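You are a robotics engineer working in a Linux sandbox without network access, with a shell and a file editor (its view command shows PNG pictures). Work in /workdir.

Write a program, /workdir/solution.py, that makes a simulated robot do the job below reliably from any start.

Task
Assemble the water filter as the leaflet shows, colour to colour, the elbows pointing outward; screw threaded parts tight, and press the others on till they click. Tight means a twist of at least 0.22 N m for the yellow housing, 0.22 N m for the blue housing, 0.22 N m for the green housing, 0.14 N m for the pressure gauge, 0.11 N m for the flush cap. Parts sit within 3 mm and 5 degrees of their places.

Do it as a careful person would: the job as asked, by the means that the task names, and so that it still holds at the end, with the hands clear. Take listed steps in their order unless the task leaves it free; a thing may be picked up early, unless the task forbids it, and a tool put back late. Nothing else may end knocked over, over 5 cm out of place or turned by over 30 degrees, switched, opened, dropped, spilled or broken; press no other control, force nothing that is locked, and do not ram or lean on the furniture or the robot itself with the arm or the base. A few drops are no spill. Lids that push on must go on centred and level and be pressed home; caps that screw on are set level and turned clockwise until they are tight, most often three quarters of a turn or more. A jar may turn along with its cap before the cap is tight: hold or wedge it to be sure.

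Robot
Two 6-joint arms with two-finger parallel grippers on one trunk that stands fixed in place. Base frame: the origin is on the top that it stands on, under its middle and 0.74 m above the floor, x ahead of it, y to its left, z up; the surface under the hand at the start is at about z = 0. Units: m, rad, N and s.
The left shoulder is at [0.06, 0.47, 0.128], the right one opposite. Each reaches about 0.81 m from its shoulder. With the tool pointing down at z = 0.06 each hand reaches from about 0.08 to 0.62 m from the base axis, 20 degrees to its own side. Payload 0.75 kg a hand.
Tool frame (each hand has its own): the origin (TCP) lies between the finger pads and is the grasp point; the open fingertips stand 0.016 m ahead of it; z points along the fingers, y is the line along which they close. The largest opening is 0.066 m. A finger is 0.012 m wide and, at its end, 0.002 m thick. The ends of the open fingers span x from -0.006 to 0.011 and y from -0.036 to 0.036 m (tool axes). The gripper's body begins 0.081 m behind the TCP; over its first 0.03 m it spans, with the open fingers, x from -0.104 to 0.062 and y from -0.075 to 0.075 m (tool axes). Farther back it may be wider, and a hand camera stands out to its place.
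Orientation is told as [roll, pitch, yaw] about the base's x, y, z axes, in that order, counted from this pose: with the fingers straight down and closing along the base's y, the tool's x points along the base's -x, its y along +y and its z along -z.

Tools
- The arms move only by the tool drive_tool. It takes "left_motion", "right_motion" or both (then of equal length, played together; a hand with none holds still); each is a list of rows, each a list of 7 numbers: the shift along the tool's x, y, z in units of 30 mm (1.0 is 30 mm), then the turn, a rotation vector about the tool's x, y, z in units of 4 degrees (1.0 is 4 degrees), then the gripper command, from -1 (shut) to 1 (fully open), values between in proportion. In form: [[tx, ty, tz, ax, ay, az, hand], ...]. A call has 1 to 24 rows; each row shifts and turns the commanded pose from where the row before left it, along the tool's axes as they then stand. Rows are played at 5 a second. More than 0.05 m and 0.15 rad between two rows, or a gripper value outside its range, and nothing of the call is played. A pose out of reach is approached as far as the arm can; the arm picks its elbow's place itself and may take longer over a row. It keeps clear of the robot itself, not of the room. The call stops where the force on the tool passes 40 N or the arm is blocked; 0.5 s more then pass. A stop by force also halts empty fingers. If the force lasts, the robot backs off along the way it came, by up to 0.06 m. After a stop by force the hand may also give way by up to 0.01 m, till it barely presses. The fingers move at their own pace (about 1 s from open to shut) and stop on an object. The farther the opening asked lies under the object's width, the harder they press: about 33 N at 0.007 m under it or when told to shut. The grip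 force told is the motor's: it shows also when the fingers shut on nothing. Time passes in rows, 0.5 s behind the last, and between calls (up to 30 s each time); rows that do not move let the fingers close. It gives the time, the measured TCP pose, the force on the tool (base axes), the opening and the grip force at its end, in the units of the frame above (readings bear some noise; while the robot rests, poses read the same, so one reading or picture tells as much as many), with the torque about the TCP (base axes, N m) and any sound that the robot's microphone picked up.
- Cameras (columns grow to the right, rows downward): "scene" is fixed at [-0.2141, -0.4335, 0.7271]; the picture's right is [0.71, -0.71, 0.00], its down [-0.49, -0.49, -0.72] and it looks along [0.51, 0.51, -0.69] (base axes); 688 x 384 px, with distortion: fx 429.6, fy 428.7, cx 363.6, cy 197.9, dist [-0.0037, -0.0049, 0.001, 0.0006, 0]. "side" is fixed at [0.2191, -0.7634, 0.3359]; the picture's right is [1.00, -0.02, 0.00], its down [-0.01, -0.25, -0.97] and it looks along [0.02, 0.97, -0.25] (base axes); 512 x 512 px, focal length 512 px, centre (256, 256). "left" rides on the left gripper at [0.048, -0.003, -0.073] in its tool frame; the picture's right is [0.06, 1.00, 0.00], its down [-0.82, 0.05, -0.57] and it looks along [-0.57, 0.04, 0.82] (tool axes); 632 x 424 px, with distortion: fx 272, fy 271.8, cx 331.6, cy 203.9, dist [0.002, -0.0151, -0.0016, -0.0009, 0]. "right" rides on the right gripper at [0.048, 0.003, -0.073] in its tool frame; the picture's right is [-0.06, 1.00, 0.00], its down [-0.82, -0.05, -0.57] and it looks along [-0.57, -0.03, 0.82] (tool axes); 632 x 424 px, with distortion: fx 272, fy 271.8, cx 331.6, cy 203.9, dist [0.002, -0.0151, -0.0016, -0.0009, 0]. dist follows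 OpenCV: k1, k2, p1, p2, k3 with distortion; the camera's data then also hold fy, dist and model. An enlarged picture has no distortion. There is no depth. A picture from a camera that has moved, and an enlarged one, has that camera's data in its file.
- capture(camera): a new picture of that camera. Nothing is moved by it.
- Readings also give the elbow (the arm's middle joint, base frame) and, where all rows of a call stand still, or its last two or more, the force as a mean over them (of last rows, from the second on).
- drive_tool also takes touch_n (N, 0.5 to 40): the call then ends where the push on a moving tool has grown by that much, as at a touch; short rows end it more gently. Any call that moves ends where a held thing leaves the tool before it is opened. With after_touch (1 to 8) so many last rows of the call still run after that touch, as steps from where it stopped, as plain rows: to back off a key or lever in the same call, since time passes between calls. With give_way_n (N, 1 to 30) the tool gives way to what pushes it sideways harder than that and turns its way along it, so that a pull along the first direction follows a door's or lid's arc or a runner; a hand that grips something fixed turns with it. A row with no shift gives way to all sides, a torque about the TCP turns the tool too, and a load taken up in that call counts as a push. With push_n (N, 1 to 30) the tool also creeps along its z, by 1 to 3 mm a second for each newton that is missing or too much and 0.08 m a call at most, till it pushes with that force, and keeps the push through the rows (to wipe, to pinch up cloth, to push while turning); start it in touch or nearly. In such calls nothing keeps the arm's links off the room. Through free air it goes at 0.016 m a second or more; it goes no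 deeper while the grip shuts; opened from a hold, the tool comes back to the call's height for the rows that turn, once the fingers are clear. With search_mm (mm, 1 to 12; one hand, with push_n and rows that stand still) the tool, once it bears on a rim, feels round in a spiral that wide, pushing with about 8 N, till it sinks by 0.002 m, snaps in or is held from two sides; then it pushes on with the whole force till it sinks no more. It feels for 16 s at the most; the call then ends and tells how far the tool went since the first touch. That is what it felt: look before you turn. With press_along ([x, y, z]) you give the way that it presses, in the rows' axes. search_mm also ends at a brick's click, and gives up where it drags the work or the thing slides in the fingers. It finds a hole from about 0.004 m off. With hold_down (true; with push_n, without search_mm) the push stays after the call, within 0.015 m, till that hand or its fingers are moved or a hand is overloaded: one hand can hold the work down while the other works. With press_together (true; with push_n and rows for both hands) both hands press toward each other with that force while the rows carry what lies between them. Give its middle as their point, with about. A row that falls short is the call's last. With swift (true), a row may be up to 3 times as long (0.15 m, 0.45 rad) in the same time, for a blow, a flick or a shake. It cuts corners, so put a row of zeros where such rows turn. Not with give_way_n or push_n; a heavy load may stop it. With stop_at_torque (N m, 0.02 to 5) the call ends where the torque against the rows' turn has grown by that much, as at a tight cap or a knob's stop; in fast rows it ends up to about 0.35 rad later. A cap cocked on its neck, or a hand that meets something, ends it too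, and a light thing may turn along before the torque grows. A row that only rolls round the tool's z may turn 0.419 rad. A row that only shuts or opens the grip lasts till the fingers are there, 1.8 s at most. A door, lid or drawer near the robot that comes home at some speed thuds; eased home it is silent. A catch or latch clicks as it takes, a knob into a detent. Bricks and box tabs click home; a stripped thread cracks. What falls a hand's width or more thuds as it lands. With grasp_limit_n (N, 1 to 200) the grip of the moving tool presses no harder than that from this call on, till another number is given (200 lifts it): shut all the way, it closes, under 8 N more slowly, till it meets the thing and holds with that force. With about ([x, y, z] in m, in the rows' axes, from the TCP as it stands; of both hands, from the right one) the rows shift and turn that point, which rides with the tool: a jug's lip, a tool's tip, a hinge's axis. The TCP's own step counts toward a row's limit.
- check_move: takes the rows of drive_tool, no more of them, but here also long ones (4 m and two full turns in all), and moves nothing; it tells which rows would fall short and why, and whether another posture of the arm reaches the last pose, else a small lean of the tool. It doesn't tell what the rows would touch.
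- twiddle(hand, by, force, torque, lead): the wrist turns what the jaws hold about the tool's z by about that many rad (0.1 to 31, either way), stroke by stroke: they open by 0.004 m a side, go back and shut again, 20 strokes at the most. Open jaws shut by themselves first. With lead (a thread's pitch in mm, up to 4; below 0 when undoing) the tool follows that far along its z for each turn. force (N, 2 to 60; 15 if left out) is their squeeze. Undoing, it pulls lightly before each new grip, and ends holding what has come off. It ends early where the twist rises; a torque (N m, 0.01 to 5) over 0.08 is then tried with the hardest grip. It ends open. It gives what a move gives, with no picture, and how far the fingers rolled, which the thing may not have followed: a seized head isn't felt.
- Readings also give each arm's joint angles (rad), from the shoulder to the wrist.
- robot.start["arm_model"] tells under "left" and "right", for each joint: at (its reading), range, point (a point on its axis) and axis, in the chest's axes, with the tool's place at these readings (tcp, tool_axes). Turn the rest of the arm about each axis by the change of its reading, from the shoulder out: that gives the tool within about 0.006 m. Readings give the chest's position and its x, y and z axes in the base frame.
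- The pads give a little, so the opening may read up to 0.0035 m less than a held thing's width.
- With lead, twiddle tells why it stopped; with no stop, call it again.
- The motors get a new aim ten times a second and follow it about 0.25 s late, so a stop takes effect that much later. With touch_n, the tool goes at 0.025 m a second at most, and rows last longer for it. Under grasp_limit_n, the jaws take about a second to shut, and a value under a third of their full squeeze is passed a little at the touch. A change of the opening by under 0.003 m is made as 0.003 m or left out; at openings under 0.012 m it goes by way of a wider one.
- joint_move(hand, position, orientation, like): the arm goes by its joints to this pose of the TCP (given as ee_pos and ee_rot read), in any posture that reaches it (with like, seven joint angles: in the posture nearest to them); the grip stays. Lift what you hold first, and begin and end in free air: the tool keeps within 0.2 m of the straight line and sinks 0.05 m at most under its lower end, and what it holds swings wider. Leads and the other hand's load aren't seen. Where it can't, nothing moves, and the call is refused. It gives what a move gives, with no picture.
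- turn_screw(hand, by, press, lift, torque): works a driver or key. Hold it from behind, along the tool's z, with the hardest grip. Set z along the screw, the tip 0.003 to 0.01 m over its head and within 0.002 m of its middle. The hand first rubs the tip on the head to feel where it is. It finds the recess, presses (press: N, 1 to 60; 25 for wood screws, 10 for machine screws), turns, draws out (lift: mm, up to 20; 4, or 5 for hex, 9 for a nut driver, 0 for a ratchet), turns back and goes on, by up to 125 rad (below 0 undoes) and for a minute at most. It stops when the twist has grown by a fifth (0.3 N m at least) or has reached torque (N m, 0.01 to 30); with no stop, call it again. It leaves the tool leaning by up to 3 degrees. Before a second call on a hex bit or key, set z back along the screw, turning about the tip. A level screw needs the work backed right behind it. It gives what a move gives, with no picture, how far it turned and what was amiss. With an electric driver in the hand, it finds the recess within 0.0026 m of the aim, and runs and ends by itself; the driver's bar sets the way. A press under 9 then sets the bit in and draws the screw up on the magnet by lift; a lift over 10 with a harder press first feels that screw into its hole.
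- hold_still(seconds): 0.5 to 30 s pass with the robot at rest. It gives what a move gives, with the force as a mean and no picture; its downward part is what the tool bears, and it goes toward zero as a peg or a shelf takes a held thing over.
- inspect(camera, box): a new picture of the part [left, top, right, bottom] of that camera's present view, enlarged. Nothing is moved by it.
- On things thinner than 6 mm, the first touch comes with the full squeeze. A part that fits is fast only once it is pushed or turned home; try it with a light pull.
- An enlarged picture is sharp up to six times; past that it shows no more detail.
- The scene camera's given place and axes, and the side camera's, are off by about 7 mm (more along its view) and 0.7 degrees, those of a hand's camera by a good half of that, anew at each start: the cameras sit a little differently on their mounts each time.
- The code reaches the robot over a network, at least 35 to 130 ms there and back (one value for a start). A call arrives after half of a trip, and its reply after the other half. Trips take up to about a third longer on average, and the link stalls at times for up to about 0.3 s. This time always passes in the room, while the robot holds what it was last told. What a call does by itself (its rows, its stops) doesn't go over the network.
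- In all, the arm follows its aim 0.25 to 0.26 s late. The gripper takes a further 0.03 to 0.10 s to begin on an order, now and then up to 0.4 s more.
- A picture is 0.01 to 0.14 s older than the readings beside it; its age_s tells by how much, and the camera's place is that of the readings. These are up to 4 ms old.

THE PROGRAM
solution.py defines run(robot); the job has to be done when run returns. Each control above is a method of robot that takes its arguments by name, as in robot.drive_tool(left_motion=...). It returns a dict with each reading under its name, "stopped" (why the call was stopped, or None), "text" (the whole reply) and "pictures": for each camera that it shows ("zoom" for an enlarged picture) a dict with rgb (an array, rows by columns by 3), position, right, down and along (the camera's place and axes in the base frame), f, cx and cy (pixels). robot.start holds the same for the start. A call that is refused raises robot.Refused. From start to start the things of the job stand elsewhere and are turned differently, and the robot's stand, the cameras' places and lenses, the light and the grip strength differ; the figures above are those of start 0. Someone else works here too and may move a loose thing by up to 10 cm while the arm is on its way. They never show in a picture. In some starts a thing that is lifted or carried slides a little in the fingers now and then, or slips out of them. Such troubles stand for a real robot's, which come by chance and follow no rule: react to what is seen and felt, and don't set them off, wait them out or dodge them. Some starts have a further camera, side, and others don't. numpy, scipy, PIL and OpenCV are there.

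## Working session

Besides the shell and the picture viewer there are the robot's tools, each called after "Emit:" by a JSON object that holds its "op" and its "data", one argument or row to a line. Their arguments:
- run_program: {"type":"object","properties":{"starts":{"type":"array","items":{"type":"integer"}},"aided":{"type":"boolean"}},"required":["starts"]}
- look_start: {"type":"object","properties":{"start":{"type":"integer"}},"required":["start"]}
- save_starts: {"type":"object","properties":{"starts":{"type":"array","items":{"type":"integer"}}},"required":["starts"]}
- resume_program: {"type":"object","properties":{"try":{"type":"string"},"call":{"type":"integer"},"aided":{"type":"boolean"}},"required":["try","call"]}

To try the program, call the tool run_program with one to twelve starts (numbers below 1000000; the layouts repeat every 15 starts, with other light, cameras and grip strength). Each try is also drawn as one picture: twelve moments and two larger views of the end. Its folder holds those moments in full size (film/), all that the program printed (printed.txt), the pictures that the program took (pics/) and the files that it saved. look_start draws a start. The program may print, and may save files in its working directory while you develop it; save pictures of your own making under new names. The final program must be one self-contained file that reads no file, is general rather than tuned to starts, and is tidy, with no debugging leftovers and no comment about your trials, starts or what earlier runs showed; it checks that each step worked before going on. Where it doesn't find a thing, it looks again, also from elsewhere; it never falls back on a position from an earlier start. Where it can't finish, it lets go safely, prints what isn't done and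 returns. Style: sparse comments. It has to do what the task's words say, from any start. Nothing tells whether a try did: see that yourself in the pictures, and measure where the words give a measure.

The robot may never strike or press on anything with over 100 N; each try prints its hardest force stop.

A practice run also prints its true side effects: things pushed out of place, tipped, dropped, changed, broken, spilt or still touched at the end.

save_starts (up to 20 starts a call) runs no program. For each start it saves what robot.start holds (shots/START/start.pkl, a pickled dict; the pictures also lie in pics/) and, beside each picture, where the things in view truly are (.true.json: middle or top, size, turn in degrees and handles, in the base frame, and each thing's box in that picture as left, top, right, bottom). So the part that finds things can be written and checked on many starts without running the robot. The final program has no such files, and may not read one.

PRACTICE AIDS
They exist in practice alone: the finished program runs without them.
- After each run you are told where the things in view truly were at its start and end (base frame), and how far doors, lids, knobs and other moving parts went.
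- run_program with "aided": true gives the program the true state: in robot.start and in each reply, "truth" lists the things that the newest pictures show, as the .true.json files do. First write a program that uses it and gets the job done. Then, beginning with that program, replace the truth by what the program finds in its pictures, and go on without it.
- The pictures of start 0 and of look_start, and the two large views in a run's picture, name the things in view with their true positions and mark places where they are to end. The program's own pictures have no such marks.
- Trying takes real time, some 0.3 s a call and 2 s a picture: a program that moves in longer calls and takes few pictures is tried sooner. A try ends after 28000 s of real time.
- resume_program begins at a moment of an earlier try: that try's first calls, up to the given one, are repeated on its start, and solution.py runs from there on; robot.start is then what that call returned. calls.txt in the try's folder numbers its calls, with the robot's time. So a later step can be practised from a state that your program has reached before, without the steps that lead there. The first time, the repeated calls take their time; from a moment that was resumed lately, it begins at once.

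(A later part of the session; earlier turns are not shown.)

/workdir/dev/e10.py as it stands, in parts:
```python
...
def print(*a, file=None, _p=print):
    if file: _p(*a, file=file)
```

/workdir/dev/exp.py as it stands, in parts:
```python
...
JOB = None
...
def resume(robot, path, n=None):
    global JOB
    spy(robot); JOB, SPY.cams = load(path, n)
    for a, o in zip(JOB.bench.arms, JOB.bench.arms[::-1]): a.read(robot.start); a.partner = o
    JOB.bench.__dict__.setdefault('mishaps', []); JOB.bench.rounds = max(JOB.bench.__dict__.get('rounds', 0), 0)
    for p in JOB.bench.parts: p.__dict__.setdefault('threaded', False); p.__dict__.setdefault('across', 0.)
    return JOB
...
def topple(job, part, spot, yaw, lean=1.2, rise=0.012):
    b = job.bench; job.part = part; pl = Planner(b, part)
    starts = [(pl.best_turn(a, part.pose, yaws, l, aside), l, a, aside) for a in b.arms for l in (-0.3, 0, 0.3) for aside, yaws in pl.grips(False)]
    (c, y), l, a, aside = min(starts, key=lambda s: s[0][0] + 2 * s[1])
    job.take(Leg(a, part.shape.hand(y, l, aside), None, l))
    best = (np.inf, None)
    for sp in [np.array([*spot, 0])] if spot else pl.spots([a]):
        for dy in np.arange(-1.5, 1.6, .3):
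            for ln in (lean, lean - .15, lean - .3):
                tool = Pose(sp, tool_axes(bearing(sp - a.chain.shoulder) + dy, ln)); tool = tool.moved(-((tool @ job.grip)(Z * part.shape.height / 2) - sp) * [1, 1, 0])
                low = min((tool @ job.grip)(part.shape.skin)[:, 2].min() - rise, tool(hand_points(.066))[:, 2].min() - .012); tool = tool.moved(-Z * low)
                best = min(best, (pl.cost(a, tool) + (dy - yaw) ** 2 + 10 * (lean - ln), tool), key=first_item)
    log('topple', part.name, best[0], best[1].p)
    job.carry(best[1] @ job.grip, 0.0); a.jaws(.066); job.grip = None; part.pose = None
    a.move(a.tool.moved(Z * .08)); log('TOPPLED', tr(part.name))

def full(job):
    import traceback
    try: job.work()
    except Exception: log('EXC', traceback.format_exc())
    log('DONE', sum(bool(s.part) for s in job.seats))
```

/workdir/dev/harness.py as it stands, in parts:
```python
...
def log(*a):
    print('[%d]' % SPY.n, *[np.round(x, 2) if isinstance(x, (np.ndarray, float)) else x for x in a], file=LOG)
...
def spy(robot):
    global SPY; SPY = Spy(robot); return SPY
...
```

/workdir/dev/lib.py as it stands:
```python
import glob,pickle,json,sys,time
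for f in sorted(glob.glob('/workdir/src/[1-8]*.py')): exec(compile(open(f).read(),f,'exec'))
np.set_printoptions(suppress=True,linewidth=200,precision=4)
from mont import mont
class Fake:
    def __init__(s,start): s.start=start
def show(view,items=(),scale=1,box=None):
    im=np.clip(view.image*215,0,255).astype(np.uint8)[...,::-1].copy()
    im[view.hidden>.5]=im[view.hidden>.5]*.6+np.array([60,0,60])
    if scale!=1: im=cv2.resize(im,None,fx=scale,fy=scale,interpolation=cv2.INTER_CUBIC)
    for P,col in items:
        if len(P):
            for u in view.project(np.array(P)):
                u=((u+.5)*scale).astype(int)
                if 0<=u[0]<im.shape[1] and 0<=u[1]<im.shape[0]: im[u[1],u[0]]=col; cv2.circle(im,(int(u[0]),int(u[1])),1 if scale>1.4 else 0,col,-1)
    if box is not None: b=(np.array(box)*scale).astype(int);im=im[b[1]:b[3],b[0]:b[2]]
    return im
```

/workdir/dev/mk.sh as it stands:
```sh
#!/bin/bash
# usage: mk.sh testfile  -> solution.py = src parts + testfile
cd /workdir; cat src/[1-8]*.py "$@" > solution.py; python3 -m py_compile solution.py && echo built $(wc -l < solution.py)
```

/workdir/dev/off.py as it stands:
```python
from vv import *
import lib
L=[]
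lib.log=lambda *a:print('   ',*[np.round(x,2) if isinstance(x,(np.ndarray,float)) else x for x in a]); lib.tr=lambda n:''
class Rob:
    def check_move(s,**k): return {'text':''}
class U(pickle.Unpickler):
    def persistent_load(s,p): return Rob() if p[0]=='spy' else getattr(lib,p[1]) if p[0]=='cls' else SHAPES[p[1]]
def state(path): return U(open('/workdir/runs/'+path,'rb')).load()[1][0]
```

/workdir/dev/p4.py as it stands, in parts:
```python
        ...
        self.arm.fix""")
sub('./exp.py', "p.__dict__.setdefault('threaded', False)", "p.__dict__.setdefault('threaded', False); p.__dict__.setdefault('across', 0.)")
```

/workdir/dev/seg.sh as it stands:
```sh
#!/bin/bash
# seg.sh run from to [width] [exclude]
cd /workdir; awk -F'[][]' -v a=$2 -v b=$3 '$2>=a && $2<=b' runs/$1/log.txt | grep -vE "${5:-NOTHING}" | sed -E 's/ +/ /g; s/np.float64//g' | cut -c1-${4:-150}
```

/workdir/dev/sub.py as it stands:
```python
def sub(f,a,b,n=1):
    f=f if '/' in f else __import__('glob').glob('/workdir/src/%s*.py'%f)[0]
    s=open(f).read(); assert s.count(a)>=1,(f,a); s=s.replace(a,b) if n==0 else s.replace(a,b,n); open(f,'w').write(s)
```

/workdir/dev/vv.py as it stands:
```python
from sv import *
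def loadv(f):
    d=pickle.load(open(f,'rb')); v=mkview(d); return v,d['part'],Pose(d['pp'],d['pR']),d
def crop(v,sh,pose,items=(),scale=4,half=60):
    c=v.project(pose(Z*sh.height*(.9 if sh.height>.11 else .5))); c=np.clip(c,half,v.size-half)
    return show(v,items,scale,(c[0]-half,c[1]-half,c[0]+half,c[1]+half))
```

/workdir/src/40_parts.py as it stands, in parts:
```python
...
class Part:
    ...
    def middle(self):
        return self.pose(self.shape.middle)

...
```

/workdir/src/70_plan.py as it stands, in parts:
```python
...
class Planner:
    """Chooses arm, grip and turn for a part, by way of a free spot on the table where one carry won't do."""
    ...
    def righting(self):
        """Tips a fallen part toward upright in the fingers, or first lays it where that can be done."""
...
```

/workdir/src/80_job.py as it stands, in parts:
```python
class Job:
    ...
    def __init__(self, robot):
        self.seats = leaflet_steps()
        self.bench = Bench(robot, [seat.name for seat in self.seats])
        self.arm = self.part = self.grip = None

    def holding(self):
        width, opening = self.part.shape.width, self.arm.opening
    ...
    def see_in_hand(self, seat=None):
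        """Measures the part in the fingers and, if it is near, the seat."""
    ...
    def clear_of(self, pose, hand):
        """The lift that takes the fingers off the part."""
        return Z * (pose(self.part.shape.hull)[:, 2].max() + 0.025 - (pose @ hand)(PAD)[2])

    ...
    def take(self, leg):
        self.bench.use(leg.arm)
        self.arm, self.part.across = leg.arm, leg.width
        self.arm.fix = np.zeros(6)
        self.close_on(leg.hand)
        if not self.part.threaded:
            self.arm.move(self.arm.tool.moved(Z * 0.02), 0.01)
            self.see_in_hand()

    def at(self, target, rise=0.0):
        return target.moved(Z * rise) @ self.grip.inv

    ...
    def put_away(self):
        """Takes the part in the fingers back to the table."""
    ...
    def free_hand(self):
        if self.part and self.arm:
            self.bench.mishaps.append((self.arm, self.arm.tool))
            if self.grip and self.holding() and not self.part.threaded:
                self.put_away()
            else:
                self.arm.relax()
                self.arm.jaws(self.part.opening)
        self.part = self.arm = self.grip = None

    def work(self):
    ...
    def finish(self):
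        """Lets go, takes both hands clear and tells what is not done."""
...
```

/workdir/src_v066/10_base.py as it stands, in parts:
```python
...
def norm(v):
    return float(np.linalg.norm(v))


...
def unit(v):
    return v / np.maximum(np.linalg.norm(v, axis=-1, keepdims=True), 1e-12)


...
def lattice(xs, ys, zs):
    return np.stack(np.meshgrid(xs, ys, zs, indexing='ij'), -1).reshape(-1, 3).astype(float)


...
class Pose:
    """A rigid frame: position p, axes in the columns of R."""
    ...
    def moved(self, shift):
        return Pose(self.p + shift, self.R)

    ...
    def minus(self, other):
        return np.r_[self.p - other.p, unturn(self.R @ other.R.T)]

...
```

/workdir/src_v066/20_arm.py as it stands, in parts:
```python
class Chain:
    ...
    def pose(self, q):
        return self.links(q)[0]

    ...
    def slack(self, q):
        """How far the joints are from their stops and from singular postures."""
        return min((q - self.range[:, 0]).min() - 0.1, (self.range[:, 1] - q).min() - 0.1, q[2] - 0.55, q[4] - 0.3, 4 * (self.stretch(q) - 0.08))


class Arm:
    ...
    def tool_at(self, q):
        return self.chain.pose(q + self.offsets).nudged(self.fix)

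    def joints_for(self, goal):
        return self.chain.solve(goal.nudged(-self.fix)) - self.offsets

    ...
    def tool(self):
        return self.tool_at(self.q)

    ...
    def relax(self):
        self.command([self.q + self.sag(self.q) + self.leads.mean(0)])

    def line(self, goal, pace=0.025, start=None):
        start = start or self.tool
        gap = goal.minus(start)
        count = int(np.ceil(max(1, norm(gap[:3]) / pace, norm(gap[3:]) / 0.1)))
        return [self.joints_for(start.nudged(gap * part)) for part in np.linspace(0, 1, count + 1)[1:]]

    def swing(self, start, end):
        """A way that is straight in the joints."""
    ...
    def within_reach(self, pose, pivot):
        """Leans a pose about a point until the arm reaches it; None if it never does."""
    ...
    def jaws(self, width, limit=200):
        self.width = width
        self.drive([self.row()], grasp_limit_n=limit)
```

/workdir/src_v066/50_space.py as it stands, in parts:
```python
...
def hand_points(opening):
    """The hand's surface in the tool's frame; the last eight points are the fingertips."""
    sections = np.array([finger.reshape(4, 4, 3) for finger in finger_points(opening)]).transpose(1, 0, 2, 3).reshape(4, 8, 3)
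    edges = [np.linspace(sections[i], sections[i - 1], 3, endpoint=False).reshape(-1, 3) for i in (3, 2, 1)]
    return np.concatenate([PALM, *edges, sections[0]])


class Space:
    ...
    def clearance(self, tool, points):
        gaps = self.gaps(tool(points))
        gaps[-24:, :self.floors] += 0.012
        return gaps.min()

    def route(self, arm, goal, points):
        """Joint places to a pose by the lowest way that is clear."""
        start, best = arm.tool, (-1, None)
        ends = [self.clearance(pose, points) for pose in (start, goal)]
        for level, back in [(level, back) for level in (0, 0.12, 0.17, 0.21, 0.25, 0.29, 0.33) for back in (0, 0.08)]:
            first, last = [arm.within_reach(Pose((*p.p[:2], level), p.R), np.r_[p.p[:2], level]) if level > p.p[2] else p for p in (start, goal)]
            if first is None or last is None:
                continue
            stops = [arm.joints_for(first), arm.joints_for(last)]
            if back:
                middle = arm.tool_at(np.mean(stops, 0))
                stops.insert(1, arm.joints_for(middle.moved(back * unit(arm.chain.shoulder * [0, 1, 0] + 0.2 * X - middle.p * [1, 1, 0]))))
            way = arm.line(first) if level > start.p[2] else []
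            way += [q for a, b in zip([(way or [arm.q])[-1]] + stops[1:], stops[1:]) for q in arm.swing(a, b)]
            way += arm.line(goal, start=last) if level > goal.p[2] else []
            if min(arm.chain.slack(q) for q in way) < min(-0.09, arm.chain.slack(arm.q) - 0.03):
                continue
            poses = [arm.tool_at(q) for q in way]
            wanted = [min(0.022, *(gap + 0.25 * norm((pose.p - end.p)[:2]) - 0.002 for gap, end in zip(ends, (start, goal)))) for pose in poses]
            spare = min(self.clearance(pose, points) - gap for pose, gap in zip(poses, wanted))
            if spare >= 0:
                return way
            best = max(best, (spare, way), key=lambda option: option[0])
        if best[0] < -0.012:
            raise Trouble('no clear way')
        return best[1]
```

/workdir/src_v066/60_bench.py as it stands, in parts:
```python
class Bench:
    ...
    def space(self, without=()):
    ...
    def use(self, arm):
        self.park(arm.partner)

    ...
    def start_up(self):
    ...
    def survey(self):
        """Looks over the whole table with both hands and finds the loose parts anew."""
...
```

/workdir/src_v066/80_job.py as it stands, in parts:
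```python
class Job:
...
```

```bash
cd /workdir; grep -h -B1 " study " runs/05[5-9]*/log.txt runs/06*/log.txt | grep -E "study|stray" | sed -E 's/ +/ /g' | awk '/stray/{n=$3" "$4; s=$5} /study/{print n, s, $0}' | grep -v "seal ring" | cut -c1-190 | sort | head -70
```

```text
blue cartridge 0.4 [1066] study [(262, 0.79), (254, 0.77), (241, 0.72), (211, 0.64), (72, 1.0)] [391.07 415.35 47.81] 0.0 [([0.382, 0.419, 0.05], -112.0, 0)]
blue cartridge 0.57 [1197] study [(281, 0.85), (249, 0.74), (241, 0.72), (222, 0.65), (167, 0.5)] [391.51 163.46 13.26] 90.0 [([0.385, 0.166, 0.016], -18.0, 90)]
flush cap 0.84 [2185] study [(106, 0.83), (90, 0.94), (85, 0.88), (88, 0.69), (66, 0.7)] [ 46.5 166.04 12.14] 90.0 []
flush cap 0.86 [2289] study [(104, 0.82), (86, 0.91), (94, 0.73), (80, 0.83), (60, 0.65)] [ 46.28 166. 12.2 ] 90.0 []
flush cap 0.93 [2396] study [(93, 0.97), (101, 0.8), (84, 0.88), (92, 0.73), (63, 0.51)] [ 46.05 166.56 12.74] 90.0 []
green cartridge 0.41 [375] study [(232, 0.79), (215, 0.8), (195, 0.67), (177, 0.61), (158, 0.54)] [401.95 68.21 13.98] 90.0 [([0.404, 0.069, 0.016], 163.0, 90)]
green housing 0.47 [790] study [(135, 0.72), (138, 0.7), (128, 0.6), (106, 0.62), (98, 0.53)] [ 362.65 -158.28 25.05] 90.0 [([0.359, -0.159, 0.027], -57.0, 90)]
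green housing 0.57 [1807] study [(141, 0.75), (137, 0.66), (117, 0.6), (105, 0.63), (99, 0.54)] [ 378.78 -356.01 26.22] 90.0 [([0.376, -0.36, 0.027], -81.0, 90)]
orange elbow 0.75 [1435] study [(105, 0.59), (99, 0.62), (80, 0.45), (77, 0.45), (62, 0.31)] [237.47 164.27 53.59] 0.0 [([0.238, 0.17, 0.056], -81.0, 0)]
orange elbow 0.76 [3064] study [(127, 0.81), (142, 0.68), (122, 0.74), (120, 0.65), (40, 0.22)] [266.7 328.69 11.64] 95.0 [([0.274, 0.33, 0.01], -86.0, 95)]
orange elbow 0.76 [3256] study [(126, 0.8), (134, 0.72), (134, 0.64), (115, 0.7), (54, 0.3)] [266.68 328.67 11.65] 95.0 [([0.274, 0.33, 0.01], -86.0, 95)]
orange elbow 0.77 [784] study [(130, 0.82), (115, 0.71), (121, 0.65), (6, 0.03), (0, 0.0)] [266.64 328.6 11.77] 95.0 [([0.274, 0.33, 0.01], -86.0, 95)]
orange elbow 0.78 [1061] study [(130, 0.82), (117, 0.73), (123, 0.66), (0, 0.0), (0, 0.0)] [266.75 328.58 11.8 ] 95.0 [([0.274, 0.33, 0.01], -86.0, 95)]
orange elbow 0.78 [1709] study [(130, 0.82), (139, 0.75), (137, 0.66), (124, 0.67), (110, 0.67)] [266.8 328.61 11.65] 95.0 [([0.274, 0.33, 0.01], -86.0, 95)]
orange elbow 0.78 [1829] study [(129, 0.82), (144, 0.7), (136, 0.74), (135, 0.73), (126, 0.78)] [266.69 328.64 11.58] 95.0 [([0.274, 0.33, 0.01], -86.0, 95)]
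orange elbow 0.78 [2206] study [(129, 0.82), (146, 0.7), (127, 0.78), (135, 0.73), (118, 0.64)] [266.86 328.88 11.83] 95.0 [([0.274, 0.33, 0.01], -86.0, 95)]
orange elbow 0.78 [2971] study [(133, 0.84), (147, 0.71), (130, 0.71), (129, 0.7), (117, 0.72)] [266.78 328.62 11.36] 95.0 [([0.274, 0.33, 0.01], -86.0, 95)]
orange elbow 0.78 [3359] study [(128, 0.82), (140, 0.67), (117, 0.71), (124, 0.67), (46, 0.26)] [266.53 328.65 11.59] 95.0 [([0.274, 0.33, 0.01], -86.0, 95)]
orange elbow 0.79 [2074] study [(129, 0.82), (145, 0.7), (135, 0.73), (120, 0.74), (122, 0.66)] [266.69 328.52 11.53] 95.0 [([0.274, 0.33, 0.01], -86.0, 95)]
orange elbow 0.79 [2313] study [(140, 0.76), (128, 0.81), (128, 0.69), (134, 0.64), (111, 0.69)] [266.67 329.96 11.18] 95.0 [([0.274, 0.33, 0.01], -86.0, 95)]
orange elbow 0.79 [3456] study [(140, 0.76), (128, 0.81), (143, 0.69), (134, 0.72), (113, 0.69)] [266.6 329.87 11.39] 95.0 [([0.274, 0.33, 0.01], -86.0, 95)]
orange elbow 0.8 [1206] study [(124, 0.78), (121, 0.74), (123, 0.66), (3, 0.01), (0, 0.0)] [266.75 328.37 11.88] 95.0 [([0.274, 0.33, 0.01], -86.0, 95)]
orange elbow 0.8 [2418] study [(129, 0.82), (136, 0.74), (128, 0.7), (134, 0.64), (115, 0.71)] [266.58 328.44 11.77] 95.0 [([0.274, 0.33, 0.01], -86.0, 95)]
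orange elbow 0.8 [3160] study [(124, 0.79), (131, 0.71), (137, 0.66), (129, 0.7), (119, 0.73)] [266.66 328.42 11.94] 95.0 [([0.274, 0.33, 0.01], -86.0, 95)]
orange elbow 0.81 [648] study [(135, 0.85), (126, 0.68), (112, 0.7), (30, 0.17), (8, 0.04)] [266.88 328.56 11.87] 95.0 [([0.274, 0.33, 0.01], -86.0, 95)]
orange elbow 0.82 [1346] study [(132, 0.83), (117, 0.72), (124, 0.67), (0, 0.0), (0, 0.0)] [266.73 328.62 11.58] 95.0 [([0.274, 0.33, 0.01], -86.0, 95)]
orange elbow 0.82 [1662] study [(91, 0.63), (84, 0.58), (83, 0.58), (76, 0.53), (57, 0.4)] [310.69 -46.94 37.41] 0.08 [([0.312, 0.132, 0.038], -152.0, 0), ([0.311, 0.04, 0.038], -158.0, 0), 
orange elbow 0.82 [923] study [(132, 0.84), (113, 0.69), (117, 0.63), (0, 0.0), (0, 0.0)] [266.75 328.68 11.68] 95.0 [([0.274, 0.33, 0.01], -86.0, 95)]
orange elbow 0.83 [1077] study [(141, 0.89), (129, 0.81), (125, 0.72), (124, 0.71), (82, 0.49)] [337.72 261.14 17.36] 0.0 [([0.336, 0.26, 0.019], 154.0, 0)]
orange elbow 0.83 [3581] study [(146, 0.77), (138, 0.75), (105, 0.59), (113, 0.53), (98, 0.55)] [ 98.66 178.32 12.02] 95.0 [([0.098, 0.177, 0.01], 4.0, 95)]
orange elbow 0.84 [3712] study [(147, 0.78), (131, 0.72), (114, 0.55), (96, 0.53)] [ 98.51 261.02 11.87] 95.0 [([0.099, 0.26, 0.01], 5.0, 95)]
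tap grip 0.8 [862] study [(109, 0.84), (108, 0.82), (106, 0.82), (115, 0.75), (107, 0.78)] [162.67 241.75 14.7 ] 0.0 [([0.163, 0.241, 0.015], -11.0, 0)]
tap grip 0.87 [2063] study [(115, 0.85), (106, 0.71), (103, 0.72), (84, 0.58), (32, 0.22)] [378.12 246.56 10.51] 114.0 [([0.385, 0.239, 0.011], 99.0, 113)]
tap grip 0.88 [1330] study [(109, 0.8), (102, 0.68), (95, 0.67), (95, 0.64), (83, 0.57)] [378.33 246.33 10.78] 114.0 [([0.385, 0.239, 0.011], 99.0, 113)]
tap grip 0.88 [1699] study [(115, 0.85), (107, 0.73), (107, 0.71), (85, 0.59), (27, 0.18)] [378.25 246.66 10.53] 114.0 [([0.385, 0.239, 0.011], 99.0, 113)]
tap grip 0.88 [2408] study [(116, 0.85), (108, 0.72), (105, 0.72), (89, 0.61), (30, 0.21)] [378.36 246.5 10.66] 114.0 [([0.385, 0.239, 0.011], 99.0, 113)]
tap grip 0.88 [3150] study [(115, 0.85), (105, 0.72), (106, 0.71), (90, 0.62), (27, 0.19)] [378.38 246.45 10.66] 114.0 [([0.385, 0.239, 0.011], 99.0, 113)]
tap grip 0.88 [3446] study [(116, 0.85), (107, 0.71), (104, 0.72), (83, 0.57), (29, 0.2)] [378.27 246.6 10.57] 114.0 [([0.385, 0.239, 0.011], 99.0, 113)]
tap grip 0.88 [3703] study [(115, 0.85), (107, 0.73), (108, 0.72), (90, 0.62), (19, 0.13)] [378.22 246.25 10.59] 114.0 [([0.385, 0.239, 0.011], 99.0, 113)]
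tap grip 0.88 [768] study [(110, 0.8), (105, 0.71), (102, 0.68), (91, 0.65), (85, 0.59)] [378.72 246.62 10.61] 114.0 [([0.385, 0.239, 0.011], 99.0, 113)]
tap grip 0.88 [908] study [(112, 0.82), (102, 0.68), (100, 0.68), (91, 0.65), (82, 0.57)] [378.75 246.43 10.59] 114.0 [([0.385, 0.239, 0.011], 99.0, 113)]
tap grip 0.89 [2961] study [(115, 0.85), (109, 0.73), (105, 0.72), (92, 0.63), (32, 0.22)] [378.42 246.4 10.64] 114.0 [([0.385, 0.239, 0.011], 99.0, 113)]
tap grip 0.89 [3241] study [(115, 0.85), (108, 0.72), (100, 0.69), (83, 0.57), (23, 0.15)] [378.28 246.49 10.59] 114.0 [([0.385, 0.239, 0.011], 99.0, 113)]
tap grip 0.89 [3344] study [(115, 0.85), (108, 0.72), (104, 0.72), (89, 0.61), (26, 0.15)] [378.69 246.6 10.54] 114.0 [([0.385, 0.239, 0.011], 99.0, 113)]
tap grip 0.89 [3571] study [(115, 0.85), (106, 0.71), (104, 0.71), (90, 0.62), (28, 0.19)] [378.33 246.32 10.53] 114.0 [([0.385, 0.239, 0.011], 99.0, 113)]
tap grip 0.9 [1189] study [(112, 0.82), (103, 0.69), (100, 0.68), (94, 0.67), (81, 0.56)] [378.83 246.84 10.51] 114.0 [([0.385, 0.239, 0.011], 99.0, 113)]
tap grip 0.9 [1819] study [(116, 0.85), (108, 0.74), (109, 0.73), (89, 0.61), (31, 0.21)] [378.26 246.26 10.56] 114.0 [([0.385, 0.239, 0.011], 99.0, 113)]
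tap grip 0.9 [634] study [(111, 0.82), (107, 0.71), (102, 0.69), (90, 0.64), (82, 0.57)] [378.7 246.26 10.75] 114.0 [([0.385, 0.239, 0.011], 99.0, 113)]
tap grip 0.91 [1045] study [(111, 0.82), (102, 0.68), (100, 0.68), (91, 0.65), (81, 0.56)] [379.2 246.53 10.42] 114.0 [([0.385, 0.239, 0.011], 99.0, 113)]
tap grip 0.91 [2196] study [(116, 0.85), (105, 0.73), (107, 0.71), (90, 0.62), (29, 0.2)] [378.4 246.81 10.49] 114.0 [([0.385, 0.239, 0.011], 99.0, 113)]
tap grip 0.91 [3050] study [(116, 0.85), (108, 0.72), (103, 0.72), (87, 0.6), (26, 0.18)] [378.18 246.51 10.46] 114.0 [([0.385, 0.239, 0.011], 99.0, 113)]
tap grip 0.92 [2303] study [(115, 0.85), (107, 0.71), (105, 0.72), (87, 0.6), (30, 0.2)] [378.46 246.7 10.63] 114.0 [([0.385, 0.239, 0.011], 99.0, 113)]
vent cap 0.74 [975] study [(72, 1.0), (70, 1.0), (69, 0.96), (68, 0.97), (67, 0.96)] [415.82 67. 8.43] 0.0 [([0.311, 0.133, 0.165], -97.0, 0), ([0.417, 0.068, 0.009], -144.0, 0), ([0.212, -0
vent cap 0.77 [2051] study [(72, 1.0), (72, 1.0), (71, 1.0), (70, 1.0), (70, 1.0)] [ 287.92 -319.71 8.49] 0.0 [([0.312, 0.131, 0.165], -85.0, 0), ([0.311, 0.039, 0.165], -44.0, 0), ([0.286, 
yellow cartridge 0.36 [1796] study [(297, 0.89), (278, 0.83), (268, 0.79), (252, 0.75), (246, 0.73)] [342.13 279.37 15.97] 90.0 [([0.349, 0.273, 0.016], -5.0, 90)]
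yellow cartridge 0.37 [3231] study [(294, 0.89), (273, 0.82), (270, 0.8), (265, 0.78), (248, 0.74)] [342.38 279.3 16.22] 90.0 [([0.349, 0.273, 0.016], -5.0, 90)]
yellow cartridge 0.37 [3561] study [(295, 0.89), (276, 0.83), (262, 0.77), (255, 0.76), (247, 0.74)] [342.31 279.3 15.87] 90.0 [([0.349, 0.273, 0.016], -5.0, 90)]
yellow cartridge 0.38 [1674] study [(290, 0.87), (271, 0.82), (266, 0.78), (259, 0.77), (249, 0.74)] [342.49 279.24 15.79] 90.0 [([0.349, 0.273, 0.016], -5.0, 90)]
yellow cartridge 0.38 [1686] study [(189, 0.87), (131, 0.69), (131, 0.67), (116, 0.62), (99, 0.54)] [ 392.22 -219.74 27.23] 90.0 [([0.391, -0.226, 0.027], -120.0, 90)]
yellow cartridge 0.38 [2951] study [(287, 0.86), (264, 0.79), (265, 0.78), (262, 0.78), (251, 0.75)] [342.26 279.16 16.09] 90.0 [([0.349, 0.273, 0.016], -5.0, 90)]
yellow cartridge 0.39 [1179] study [(275, 0.85), (279, 0.83), (252, 0.75), (246, 0.73), (245, 0.73)] [342.2 279.4 15.56] 90.0 [([0.349, 0.273, 0.016], -5.0, 90)]
yellow cartridge 0.39 [2173] study [(275, 0.82), (264, 0.84), (262, 0.77), (251, 0.75), (248, 0.74)] [342.09 278.94 16.5 ] 90.0 [([0.349, 0.273, 0.016], -5.0, 90)]
yellow cartridge 0.39 [3140] study [(289, 0.87), (267, 0.79), (264, 0.78), (262, 0.78), (246, 0.73)] [342.34 279.3 15.92] 90.0 [([0.349, 0.273, 0.016], -5.0, 90)]
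yellow cartridge 0.39 [3436] study [(288, 0.87), (275, 0.83), (265, 0.78), (259, 0.77), (247, 0.74)] [342.47 279.24 16.17] 90.0 [([0.349, 0.273, 0.016], -5.0, 90)]
yellow cartridge 0.39 [3692] study [(297, 0.89), (265, 0.8), (268, 0.79), (251, 0.75), (247, 0.74)] [342.34 279.25 15.92] 90.0 [([0.349, 0.273, 0.016], -5.0, 90)]
yellow cartridge 0.39 [758] study [(272, 0.85), (270, 0.8), (254, 0.76), (249, 0.74), (237, 0.71)] [342.34 279.2 15.64] 90.0 [([0.349, 0.273, 0.016], -5.0, 90)]
yellow cartridge 0.4 [1319] study [(274, 0.86), (279, 0.82), (255, 0.76), (245, 0.73), (236, 0.71)] [342.31 279.26 15.55] 90.0 [([0.349, 0.273, 0.016], -5.0, 90)]
yellow cartridge 0.4 [2040] study [(261, 0.85), (270, 0.8), (267, 0.79), (248, 0.74), (239, 0.74)] [342.26 279.38 15.62] 90.0 [([0.349, 0.273, 0.016], -5.0, 90)]
yellow cartridge 0.4 [2275] study [(265, 0.84), (264, 0.8), (265, 0.78), (258, 0.77), (249, 0.74)] [342.38 279.49 15.33] 90.0 [([0.349, 0.273, 0.016], -5.0, 90)]
yellow cartridge 0.4 [2385] study [(276, 0.82), (262, 0.84), (263, 0.77), (255, 0.76), (246, 0.74)] [342.17 279.04 16.86] 90.0 [([0.349, 0.273, 0.016], -5.0, 90)]
```

```bash
cd /workdir; r=$(grep -l "^\[2185\] study" runs/063*/log.txt | cut -d/ -f2); echo $r; dev/seg.sh $r 2186 2480 170 "lower|found|leaflet|MOVED|stray|study|tighten|saved|manifold" | head -40
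```

```text
063_start35
[2206] STEP flush cap
[2216] tipping 4.62
[2216] righting 4.62 left [100. 80. 0.] 0.0
[2216] TROUBLE flush cap no clear way []
[2313] STEP flush cap
[2323] tipping 4.92
[2323] righting 4.92 left [100. 80. 0.] 0.0
[2323] TROUBLE flush cap no clear way []
[2418] STEP flush cap
[2427] tipping 9.37
```

```bash
cd /workdir/dev; cat > g3.py <<'E'
from off import *
j=state('063_start35/state_2206.pkl'); b=j.bench
for p in b.parts: p.across=0.
part=[p for p in b.parts if p.name=='flush cap'][0]
leg=Planner(b,part).righting(); arm=leg.arm; j.part=part; part.across=leg.width
hover=(part.pose@leg.hand).moved(j.clear_of(part.pose,leg.hand))
print(arm.side,hover.p,hover.R[:,2],arm.joints_for(hover),arm.tool.p,arm.q)
sp=b.space(); pts=hand_points(.066)
print(sp.clearance(hover,pts), sp.clearance(arm.tool,pts))
for level in (.12,.17,.21,.25,.29):
    last=arm.within_reach(Pose((*hover.p[:2],level),hover.R),np.r_[hover.p[:2],level])
    if not last: print(level,None); continue
    way=arm.line(hover,start=last)
    sw=arm.swing(arm.q,arm.joints_for(last))
    print(level,last.R[:,2],min(sp.clearance(arm.tool_at(q),pts) for q in way),min(arm.chain.slack(q) for q in way),min(sp.clearance(arm.tool_at(q),pts) for q in sw),min(arm.chain.slack(q) for q in sw))
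try: print(len(sp.route(arm,hover,pts)))
except Trouble as t: print(t)
E
python3 g3.py
```

```text
       tipping 4.62
       righting 4.62 left [100.  80.   0.] 0.0
left [0.0409 0.1602 0.0568] [ 0.4406  0.4211 -0.7928] [ 1.8663  0.3687  1.8139 -0.3463  1.4905 -0.3801] [0.285  0.3665 0.087 ] [ 0.1306 -0.1523  2.3109  0.4262  1.1217 -2.0602]
0.0171878091011983 0.04862239002742499
0.12 [ 0.4406  0.4211 -0.7928] 0.0171878091011983 0.49303185455136667 -0.006481736114020573 0.4336904613894469
0.17 [ 0.4406  0.4211 -0.7928] 0.009807827790768626 0.35543119122389644 -0.0012356808027508062 0.2896769895018999
0.21 [ 0.4406  0.4211 -0.7928] -0.0004516498188882091 0.2364951864561676 -0.004836645911039945 0.17146012809149588
0.25 [ 0.4406  0.4211 -0.7928] -0.0068862561722639 0.12381874151306768 -0.007038470435004187 0.0501101367196842
0.29 [ 0.4346  0.3232 -0.8407] -0.003016798505634015 0.08455769015033629 0.008304430632355437 0.02013161650953385
no clear way
```

```bash
cd /workdir/dev; cat > p5.py <<'E'
from sub import sub
sub('50', """        start, best = arm.tool, (-1, None)
""", """        def toward_home(pose, distance):
            return pose.moved(distance * unit(arm.chain.shoulder * [0, 1, 0] + 0.2 * X - pose.p * [1, 1, 0]))

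        start, best = arm.tool, (-1, None)
""")
sub('50', """        for level, back in [(level, back) for level in (0, 0.12, 0.17, 0.21, 0.25, 0.29, 0.33) for back in (0, 0.08)]:
            first, last = [arm.within_reach(Pose((*p.p[:2], level), p.R), np.r_[p.p[:2], level]) if level > p.p[2] else p for p in (start, goal)]
""", """        for slant, level, back in lattice((0, 0.06), (0, 0.12, 0.17, 0.21, 0.25, 0.29, 0.33), (0, 0.08)):
            above = [toward_home(Pose((*end.p[:2], level), end.R), slant) for end in (start, goal)]
            first, last = [arm.within_reach(pose, pose.p) if level > end.p[2] else end for pose, end in zip(above, (start, goal))]
""")
sub('50', """                middle = arm.tool_at(np.mean(stops, 0))
                stops.insert(1, arm.joints_for(middle.moved(back * unit(arm.chain.shoulder * [0, 1, 0] + 0.2 * X - middle.p * [1, 1, 0]))))
""", """                stops.insert(1, arm.joints_for(toward_home(arm.tool_at(np.mean(stops, 0)), back)))
""")
sub('50', "key=lambda option: option[0])", "key=first_item)")
sub('80', """        self.bench.use(leg.arm)
        self.arm, self.part.across = leg.arm, leg.width
""", """        self.bench.use(leg.arm)
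        self.arm, self.tried, self.part.across = leg.arm, self.part.pose @ leg.hand, leg.width
""")
sub('80', """        self.arm = self.part = self.grip = None

    def holding""", """        self.arm = self.part = self.grip = self.tried = None

    def holding""")
sub('80', """            self.see_in_hand()

    def at(""", """            self.see_in_hand()
        self.tried = None

    def at(""")
sub('80', """        if self.part and self.arm:
            self.bench.mishaps.append((self.arm, self.arm.tool))
            if self.grip and self.holding() and not self.part.threaded:
                self.put_away()
            else:
                self.arm.relax()
                self.arm.jaws(self.part.opening)
""", """        \"\"\"Lets go after trouble. Where it happened is avoided from then on, and a part on the table is to be found anew.\"\"\"
        if self.part and self.arm:
            self.bench.mishaps.append((self.arm, self.tried or self.arm.tool))
            if self.grip and self.holding() and not self.part.threaded:
                self.put_away()
            else:
                self.arm.relax()
                self.arm.jaws(self.part.opening)
            if self.part.floor < 0.01:
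                self.part.pose = None
""")
E
python3 p5.py; python3 g3.py | tail -1
```

```text
25
```

```bash
cd /workdir/dev; python3 - <<'E'
from sub import sub
sub('80', "        self.part = self.arm = self.grip = None\n", "        self.part = self.arm = self.grip = self.tried = None\n")
sub('./exp.py', "    JOB.bench.__dict__.setdefault('mishaps', []);", "    JOB.__dict__.setdefault('tried', None); JOB.seats = JOB.__dict__.get('all', JOB.seats); JOB.bench.__dict__.setdefault('mishaps', []);")
E
cat > e9.py <<'E'
def run(robot):
    t = robot.start['t']
    job = resume(robot, CASE); full(job)
E
cd ..; ls runs/063_start31/state_1*.pkl | head -3; echo "CASE='063_start35/state_137.pkl'" > dev/case.py; dev/mk.sh dev/harness.py dev/exp.py dev/case.py dev/e9.py
```

```text
runs/063_start31/state_108.pkl
runs/063_start31/state_167.pkl
built 1892
```

Emit:
{"op": "resume_program", "data": {
  "try": "063_start35",
  "call": 137,
  "aided": true
}}

```text
start 35: the program ran to its end; ended at 319 s after 79 calls; force stops 0; side effects: none; picture: runs/066_start35/film.png
truly, at the start (base frame, m): seal ring middle [0.415, 0.117, 0.029], turned -88.0 degrees; seal ring middle [0.417, 0.029, 0.029], turned -88.0 degrees; seal ring middle [0.42, -0.059, 0.029], turned -88.0 degrees; yellow cartridge middle [0.425, 0.337, 0.05], turned -86.0 degrees; yellow housing middle [0.499, -0.182, 0.063], turned -95.0 degrees; vent cap middle [0.139, -0.113, 0.009], turned -117.0 degrees; blue cartridge middle [0.31, 0.397, 0.05], turned -74.0 degrees; blue housing middle [0.41, -0.219, 0.063], turned -107.0 degrees; vent cap middle [0.324, -0.239, 0.009], turned -59.0 degrees; green cartridge middle [0.421, 0.244, 0.05], turned -66.0 degrees; green housing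 middle [0.313, -0.175, 0.063], turned -112.0 degrees; vent cap middle [0.181, -0.253, 0.009], turned -55.0 degrees; orange elbow middle [0.316, 0.299, 0.019], turned -176.0 degrees; teal elbow middle [0.199, 0.328, 0.019], turned 18.0 degrees; tap grip middle [0.344, 0.241, 0.015], turned 7.0 degrees; pressure gauge middle [0.158, 0.221, 0.016], turned -63.0 degrees
truly, at the end (base frame, m): seal ring middle [0.312, 0.132, 0.038], turned -152.0 degrees; seal ring middle [0.312, 0.04, 0.038], turned -158.0 degrees; seal ring middle [0.311, -0.052, 0.038], turned -28.0 degrees; yellow cartridge middle [0.425, 0.337, 0.05], turned -86.0 degrees; yellow housing middle [0.499, -0.182, 0.063], turned -95.0 degrees; vent cap middle [0.139, -0.113, 0.009], turned -117.0 degrees; blue cartridge middle [0.31, 0.397, 0.05], turned -74.0 degrees; blue housing middle [0.41, -0.219, 0.063], turned -107.0 degrees; green cartridge middle [0.421, 0.244, 0.05], turned -66.0 degrees; green housing middle [0.313, -0.175, 0.063], turned -112.0 degrees; vent cap middle [0.181, -0.253, 0.009], turned -55.0 degrees; orange elbow middle [0.316, 0.299, 0.019], turned -176.0 degrees; teal elbow middle [0.199, 0.328, 0.019], turned 18.0 degrees; tap grip middle [0.344, 0.241, 0.015], turned 7.0 degrees; pressure gauge middle [0.158, 0.221, 0.016], turned -63.0 degrees; flush cap middle [0.257, 0.258, 0.011], turned -59.0 degrees
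seal ring on the green neck: it is not where it was
```

```bash
cd /workdir; dev/seg.sh 066_start35 0 999 190 "lower|found|leaflet|MOVED"
```

```text
[137] saved
[137] STEP seal ring on the green neck
[137] direct 2.44 [((1.41), 'left', 0), ((1.41), 'left', 0), ((1.41), 'right', 0), ((1.41), 'right', 0)]
[137] plan 2.44 right 0 [311.29 -46.63 36.3 ]
[139] see [ 0. 0. 0. 0. -0. 0.] 0 0.0
[139] TROUBLE seal ring on the green neck it is not where it was [([0.324, -0.052, 0.047], -29.0, 19)]
[185] manifold [-0.64 -0.43 0. -0. 0. 0.11] 8 [-1.78 0.65 -0.3 0. 0. 0. ]
[185] stray seal ring 0.39 [324. -46. 36.3]
[196] study [(130, 0.9), (126, 0.9), (123, 0.9), (112, 0.87), (97, 0.7)] [323.63 -45.11 45.95] 18.4 [([0.312, 0.132, 0.038], -152.0, 0), ([0.312, 0.04, 0.038], -158.0, 0), ([0.324, -0.052, 0
[196] saved
[196] STEP seal ring on the green neck
[198] fix [ 0.17 0.47 -0.03 -0.2 -0.05 -0.11] 89 0.86
[199] seated [ 10.99 0.7 8.35 -10. 325.58 0.01] 110 0.9 [([0.324, -0.052, 0.047], -29.0, 19)]
[216] seated [ -0.28 0.71 -0.94 -11.97 5.53 0.01] 71 0.65 [([0.311, -0.052, 0.038], -28.0, 0)]
[216] END seal ring on the green neck [([0.311, -0.052, 0.038], -28.0, 0)]
[216] DONE 1
```

```bash
cd /workdir; cat > dev/e11.py <<'E'
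def run(robot):
    global JOB
    JOB = job = Job(spy(robot)); b = job.bench
    log('Q', b.arms[1].reply['right_joint angles'])
    b.start_up(); b.survey(); old = [(p.name, p.pose) for p in b.parts]
    for p in b.parts: p.pose = None
    b.survey()
    for p in b.parts:
        if not p.pose: log('LOST', p.name); continue
        d = min((p.pose.minus(o) for n, o in old if n == p.name), key=lambda d: norm(d[:3]))
        log('AGAIN', p.name, d[:3] * 1000, np.degrees(d[3:]))
    job.finish()
E
dev/mk.sh dev/harness.py dev/exp.py dev/e11.py
```

```text
built 1900
```

Emit:
{"op": "run_program", "data": {
  "starts": [22,8,3],
  "aided": true
}}

```text
start 22: the program crashed; ended at 79 s after 52 calls; force stops 0; side effects: none; picture: runs/067_start22/film.png
truly, at the start (base frame, m): seal ring middle [0.442, 0.184, 0.029], turned -85.0 degrees; seal ring middle [0.449, 0.096, 0.029], turned -85.0 degrees; seal ring middle [0.456, 0.009, 0.029], turned -85.0 degrees; yellow cartridge middle [0.384, 0.266, 0.05], turned -100.0 degrees; yellow housing middle [0.409, -0.278, 0.063], turned -113.0 degrees; vent cap middle [0.161, -0.107, 0.009], turned -109.0 degrees; blue cartridge middle [0.501, 0.378, 0.05], turned -117.0 degrees; blue housing middle [0.483, -0.098, 0.063], turned -79.0 degrees; vent cap middle [0.179, -0.238, 0.009], turned -94.0 degrees; green cartridge middle [0.456, 0.267, 0.05], turned -74.0 degrees; green housing middle [0.35, -0.172, 0.063], turned -111.0 degrees; vent cap middle [0.304, -0.31, 0.009], turned -127.0 degrees; orange elbow middle [0.32, 0.277, 0.019], turned 165.0 degrees; teal elbow middle [0.324, 0.355, 0.019], turned -9.0 degrees; tap grip middle [0.218, 0.266, 0.015], turned 10.0 degrees; pressure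 gauge middle [0.106, 0.29, 0.016], turned -117.0 degrees
truly, at the end (base frame, m): seal ring middle [0.442, 0.184, 0.029], turned -85.0 degrees; seal ring middle [0.449, 0.096, 0.029], turned -85.0 degrees; seal ring middle [0.456, 0.009, 0.029], turned -85.0 degrees; yellow cartridge middle [0.384, 0.266, 0.05], turned -100.0 degrees; yellow housing middle [0.409, -0.278, 0.063], turned -113.0 degrees; vent cap middle [0.161, -0.107, 0.009], turned -109.0 degrees; blue cartridge middle [0.501, 0.378, 0.05], turned -117.0 degrees; blue housing middle [0.483, -0.098, 0.063], turned -79.0 degrees; vent cap middle [0.179, -0.238, 0.009], turned -94.0 degrees; green cartridge middle [0.456, 0.267, 0.05], turned -74.0 degrees; green housing middle [0.35, -0.172, 0.063], turned -111.0 degrees; vent cap middle [0.304, -0.31, 0.009], turned -127.0 degrees; orange elbow middle [0.32, 0.277, 0.019], turned 165.0 degrees; teal elbow middle [0.324, 0.355, 0.019], turned -9.0 degrees; tap grip middle [0.218, 0.266, 0.015], turned 10.0 degrees; pressure gauge middle [0.106, 0.29, 0.016], turned -117.0 degrees
Traceback (most recent call last):
  File "solution.py", line 1893, in run
    b.start_up(); b.survey(); old = [(p.name, p.pose) for p in b.parts]
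    ~~~~~~~~~~^^
  File "solution.py", line 1069, in start_up
    raise Trouble(f'the {arm.side} camera does not make out the manifold')
<run_path>.Trouble: the right camera does not make out the manifold

start 8: the program crashed; ended at 82 s after 53 calls; force stops 0; side effects: none; picture: runs/067_start8/film.png
truly, at the start (base frame, m): seal ring middle [0.422, 0.083, 0.029], turned -94.0 degrees; seal ring middle [0.415, -0.005, 0.029], turned -94.0 degrees; seal ring middle [0.409, -0.092, 0.029], turned -94.0 degrees; yellow cartridge middle [0.39, 0.348, 0.05], turned -54.0 degrees; yellow housing middle [0.449, -0.277, 0.063], turned -111.0 degrees; vent cap middle [0.196, -0.196, 0.009], turned -91.0 degrees; blue cartridge middle [0.435, 0.418, 0.05], turned -114.0 degrees; blue housing middle [0.409, -0.193, 0.063], turned -79.0 degrees; vent cap middle [0.191, -0.155, 0.009], turned -111.0 degrees; green cartridge middle [0.444, 0.162, 0.05], turned -84.0 degrees; green housing middle [0.321, -0.217, 0.063], turned -85.0 degrees; vent cap middle [0.244, -0.198, 0.009], turned -75.0 degrees; orange elbow middle [0.324, 0.252, 0.019], turned -177.0 degrees; teal elbow middle [0.458, 0.253, 0.019], turned -23.0 degrees; tap grip middle [0.138, 0.156, 0.015], turned 24.0 degrees; pressure gauge middle [0.15, 0.347, 0.016], turned -99.0 degrees
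truly, at the end (base frame, m): seal ring middle [0.422, 0.083, 0.029], turned -94.0 degrees; seal ring middle [0.415, -0.005, 0.029], turned -94.0 degrees; seal ring middle [0.409, -0.092, 0.029], turned -94.0 degrees; yellow cartridge middle [0.39, 0.348, 0.05], turned -54.0 degrees; yellow housing middle [0.449, -0.277, 0.063], turned -111.0 degrees; vent cap middle [0.196, -0.196, 0.009], turned -91.0 degrees; blue cartridge middle [0.435, 0.418, 0.05], turned -114.0 degrees; blue housing middle [0.409, -0.193, 0.063], turned -79.0 degrees; vent cap middle [0.191, -0.155, 0.009], turned -111.0 degrees; green cartridge middle [0.444, 0.162, 0.05], turned -84.0 degrees; green housing middle [0.321, -0.217, 0.063], turned -85.0 degrees; vent cap middle [0.244, -0.198, 0.009], turned -75.0 degrees; orange elbow middle [0.324, 0.252, 0.019], turned -177.0 degrees; teal elbow middle [0.458, 0.253, 0.019], turned -23.0 degrees; tap grip middle [0.138, 0.156, 0.015], turned 24.0 degrees; pressure gauge middle [0.15, 0.347, 0.016], turned -99.0 degrees
Traceback (most recent call last):
  File "solution.py", line 1893, in run
    b.start_up(); b.survey(); old = [(p.name, p.pose) for p in b.parts]
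    ~~~~~~~~~~^^
  File "solution.py", line 1069, in start_up
    raise Trouble(f'the {arm.side} camera does not make out the manifold')
<run_path>.Trouble: the right camera does not make out the manifold

start 3: the program ran to its end; ended at 709 s after 354 calls; force stops 0; side effects: none; picture: runs/067_start3/film.png
truly, at the start (base frame, m): seal ring middle [0.407, 0.071, 0.029], turned -89.0 degrees; seal ring middle [0.409, -0.017, 0.029], turned -89.0 degrees; seal ring middle [0.41, -0.105, 0.029], turned -89.0 degrees; yellow cartridge middle [0.378, 0.265, 0.05], turned -91.0 degrees; yellow housing middle [0.448, -0.307, 0.063], turned -109.0 degrees; vent cap middle [0.196, -0.171, 0.009], turned -98.0 degrees; blue cartridge middle [0.511, 0.38, 0.05], turned -69.0 degrees; blue housing middle [0.409, -0.188, 0.063], turned -98.0 degrees; vent cap middle [0.153, -0.207, 0.009], turned -81.0 degrees; green cartridge middle [0.411, 0.198, 0.05], turned -87.0 degrees; green housing middle [0.309, -0.214, 0.063], turned -106.0 degrees; vent cap middle [0.15, -0.283, 0.009], turned -118.0 degrees; orange elbow middle [0.418, 0.143, 0.019], turned 178.0 degrees; teal elbow middle [0.313, 0.256, 0.019], turned -33.0 degrees; tap grip middle [0.227, 0.265, 0.015], turned 19.0 degrees; pressure gauge middle [0.158, 0.226, 0.016], turned -91.0 degrees
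truly, at the end (base frame, m): seal ring middle [0.407, 0.071, 0.029], turned -89.0 degrees; seal ring middle [0.409, -0.017, 0.029], turned -89.0 degrees; seal ring middle [0.41, -0.105, 0.029], turned -89.0 degrees; yellow cartridge middle [0.378, 0.265, 0.05], turned -91.0 degrees; yellow housing middle [0.448, -0.307, 0.063], turned -109.0 degrees; vent cap middle [0.196, -0.171, 0.009], turned -98.0 degrees; blue cartridge middle [0.511, 0.38, 0.05], turned -69.0 degrees; blue housing middle [0.374, -0.247, 0.027], turned -34.0 degrees; vent cap middle [0.11, -0.173, 0.009], turned -79.0 degrees; green cartridge middle [0.411, 0.198, 0.05], turned -87.0 degrees; green housing middle [0.309, -0.214, 0.063], turned -106.0 degrees; vent cap middle [0.15, -0.283, 0.009], turned -118.0 degrees; orange elbow middle [0.418, 0.143, 0.019], turned 178.0 degrees; teal elbow middle [0.313, 0.256, 0.019], turned -33.0 degrees; tap grip middle [0.227, 0.265, 0.015], turned 19.0 degrees; pressure gauge middle [0.158, 0.226, 0.016], turned -91.0 degrees
Not done: seal ring on the yellow neck, seal ring on the blue neck, seal ring on the green neck, yellow cartridge, blue cartridge, green cartridge, yellow housing, blue housing, green housing, vent cap on the yellow housing, vent cap on the blue housing, vent cap on the green housing, flush cap, pressure gauge, tap grip, orange elbow, teal elbow
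```

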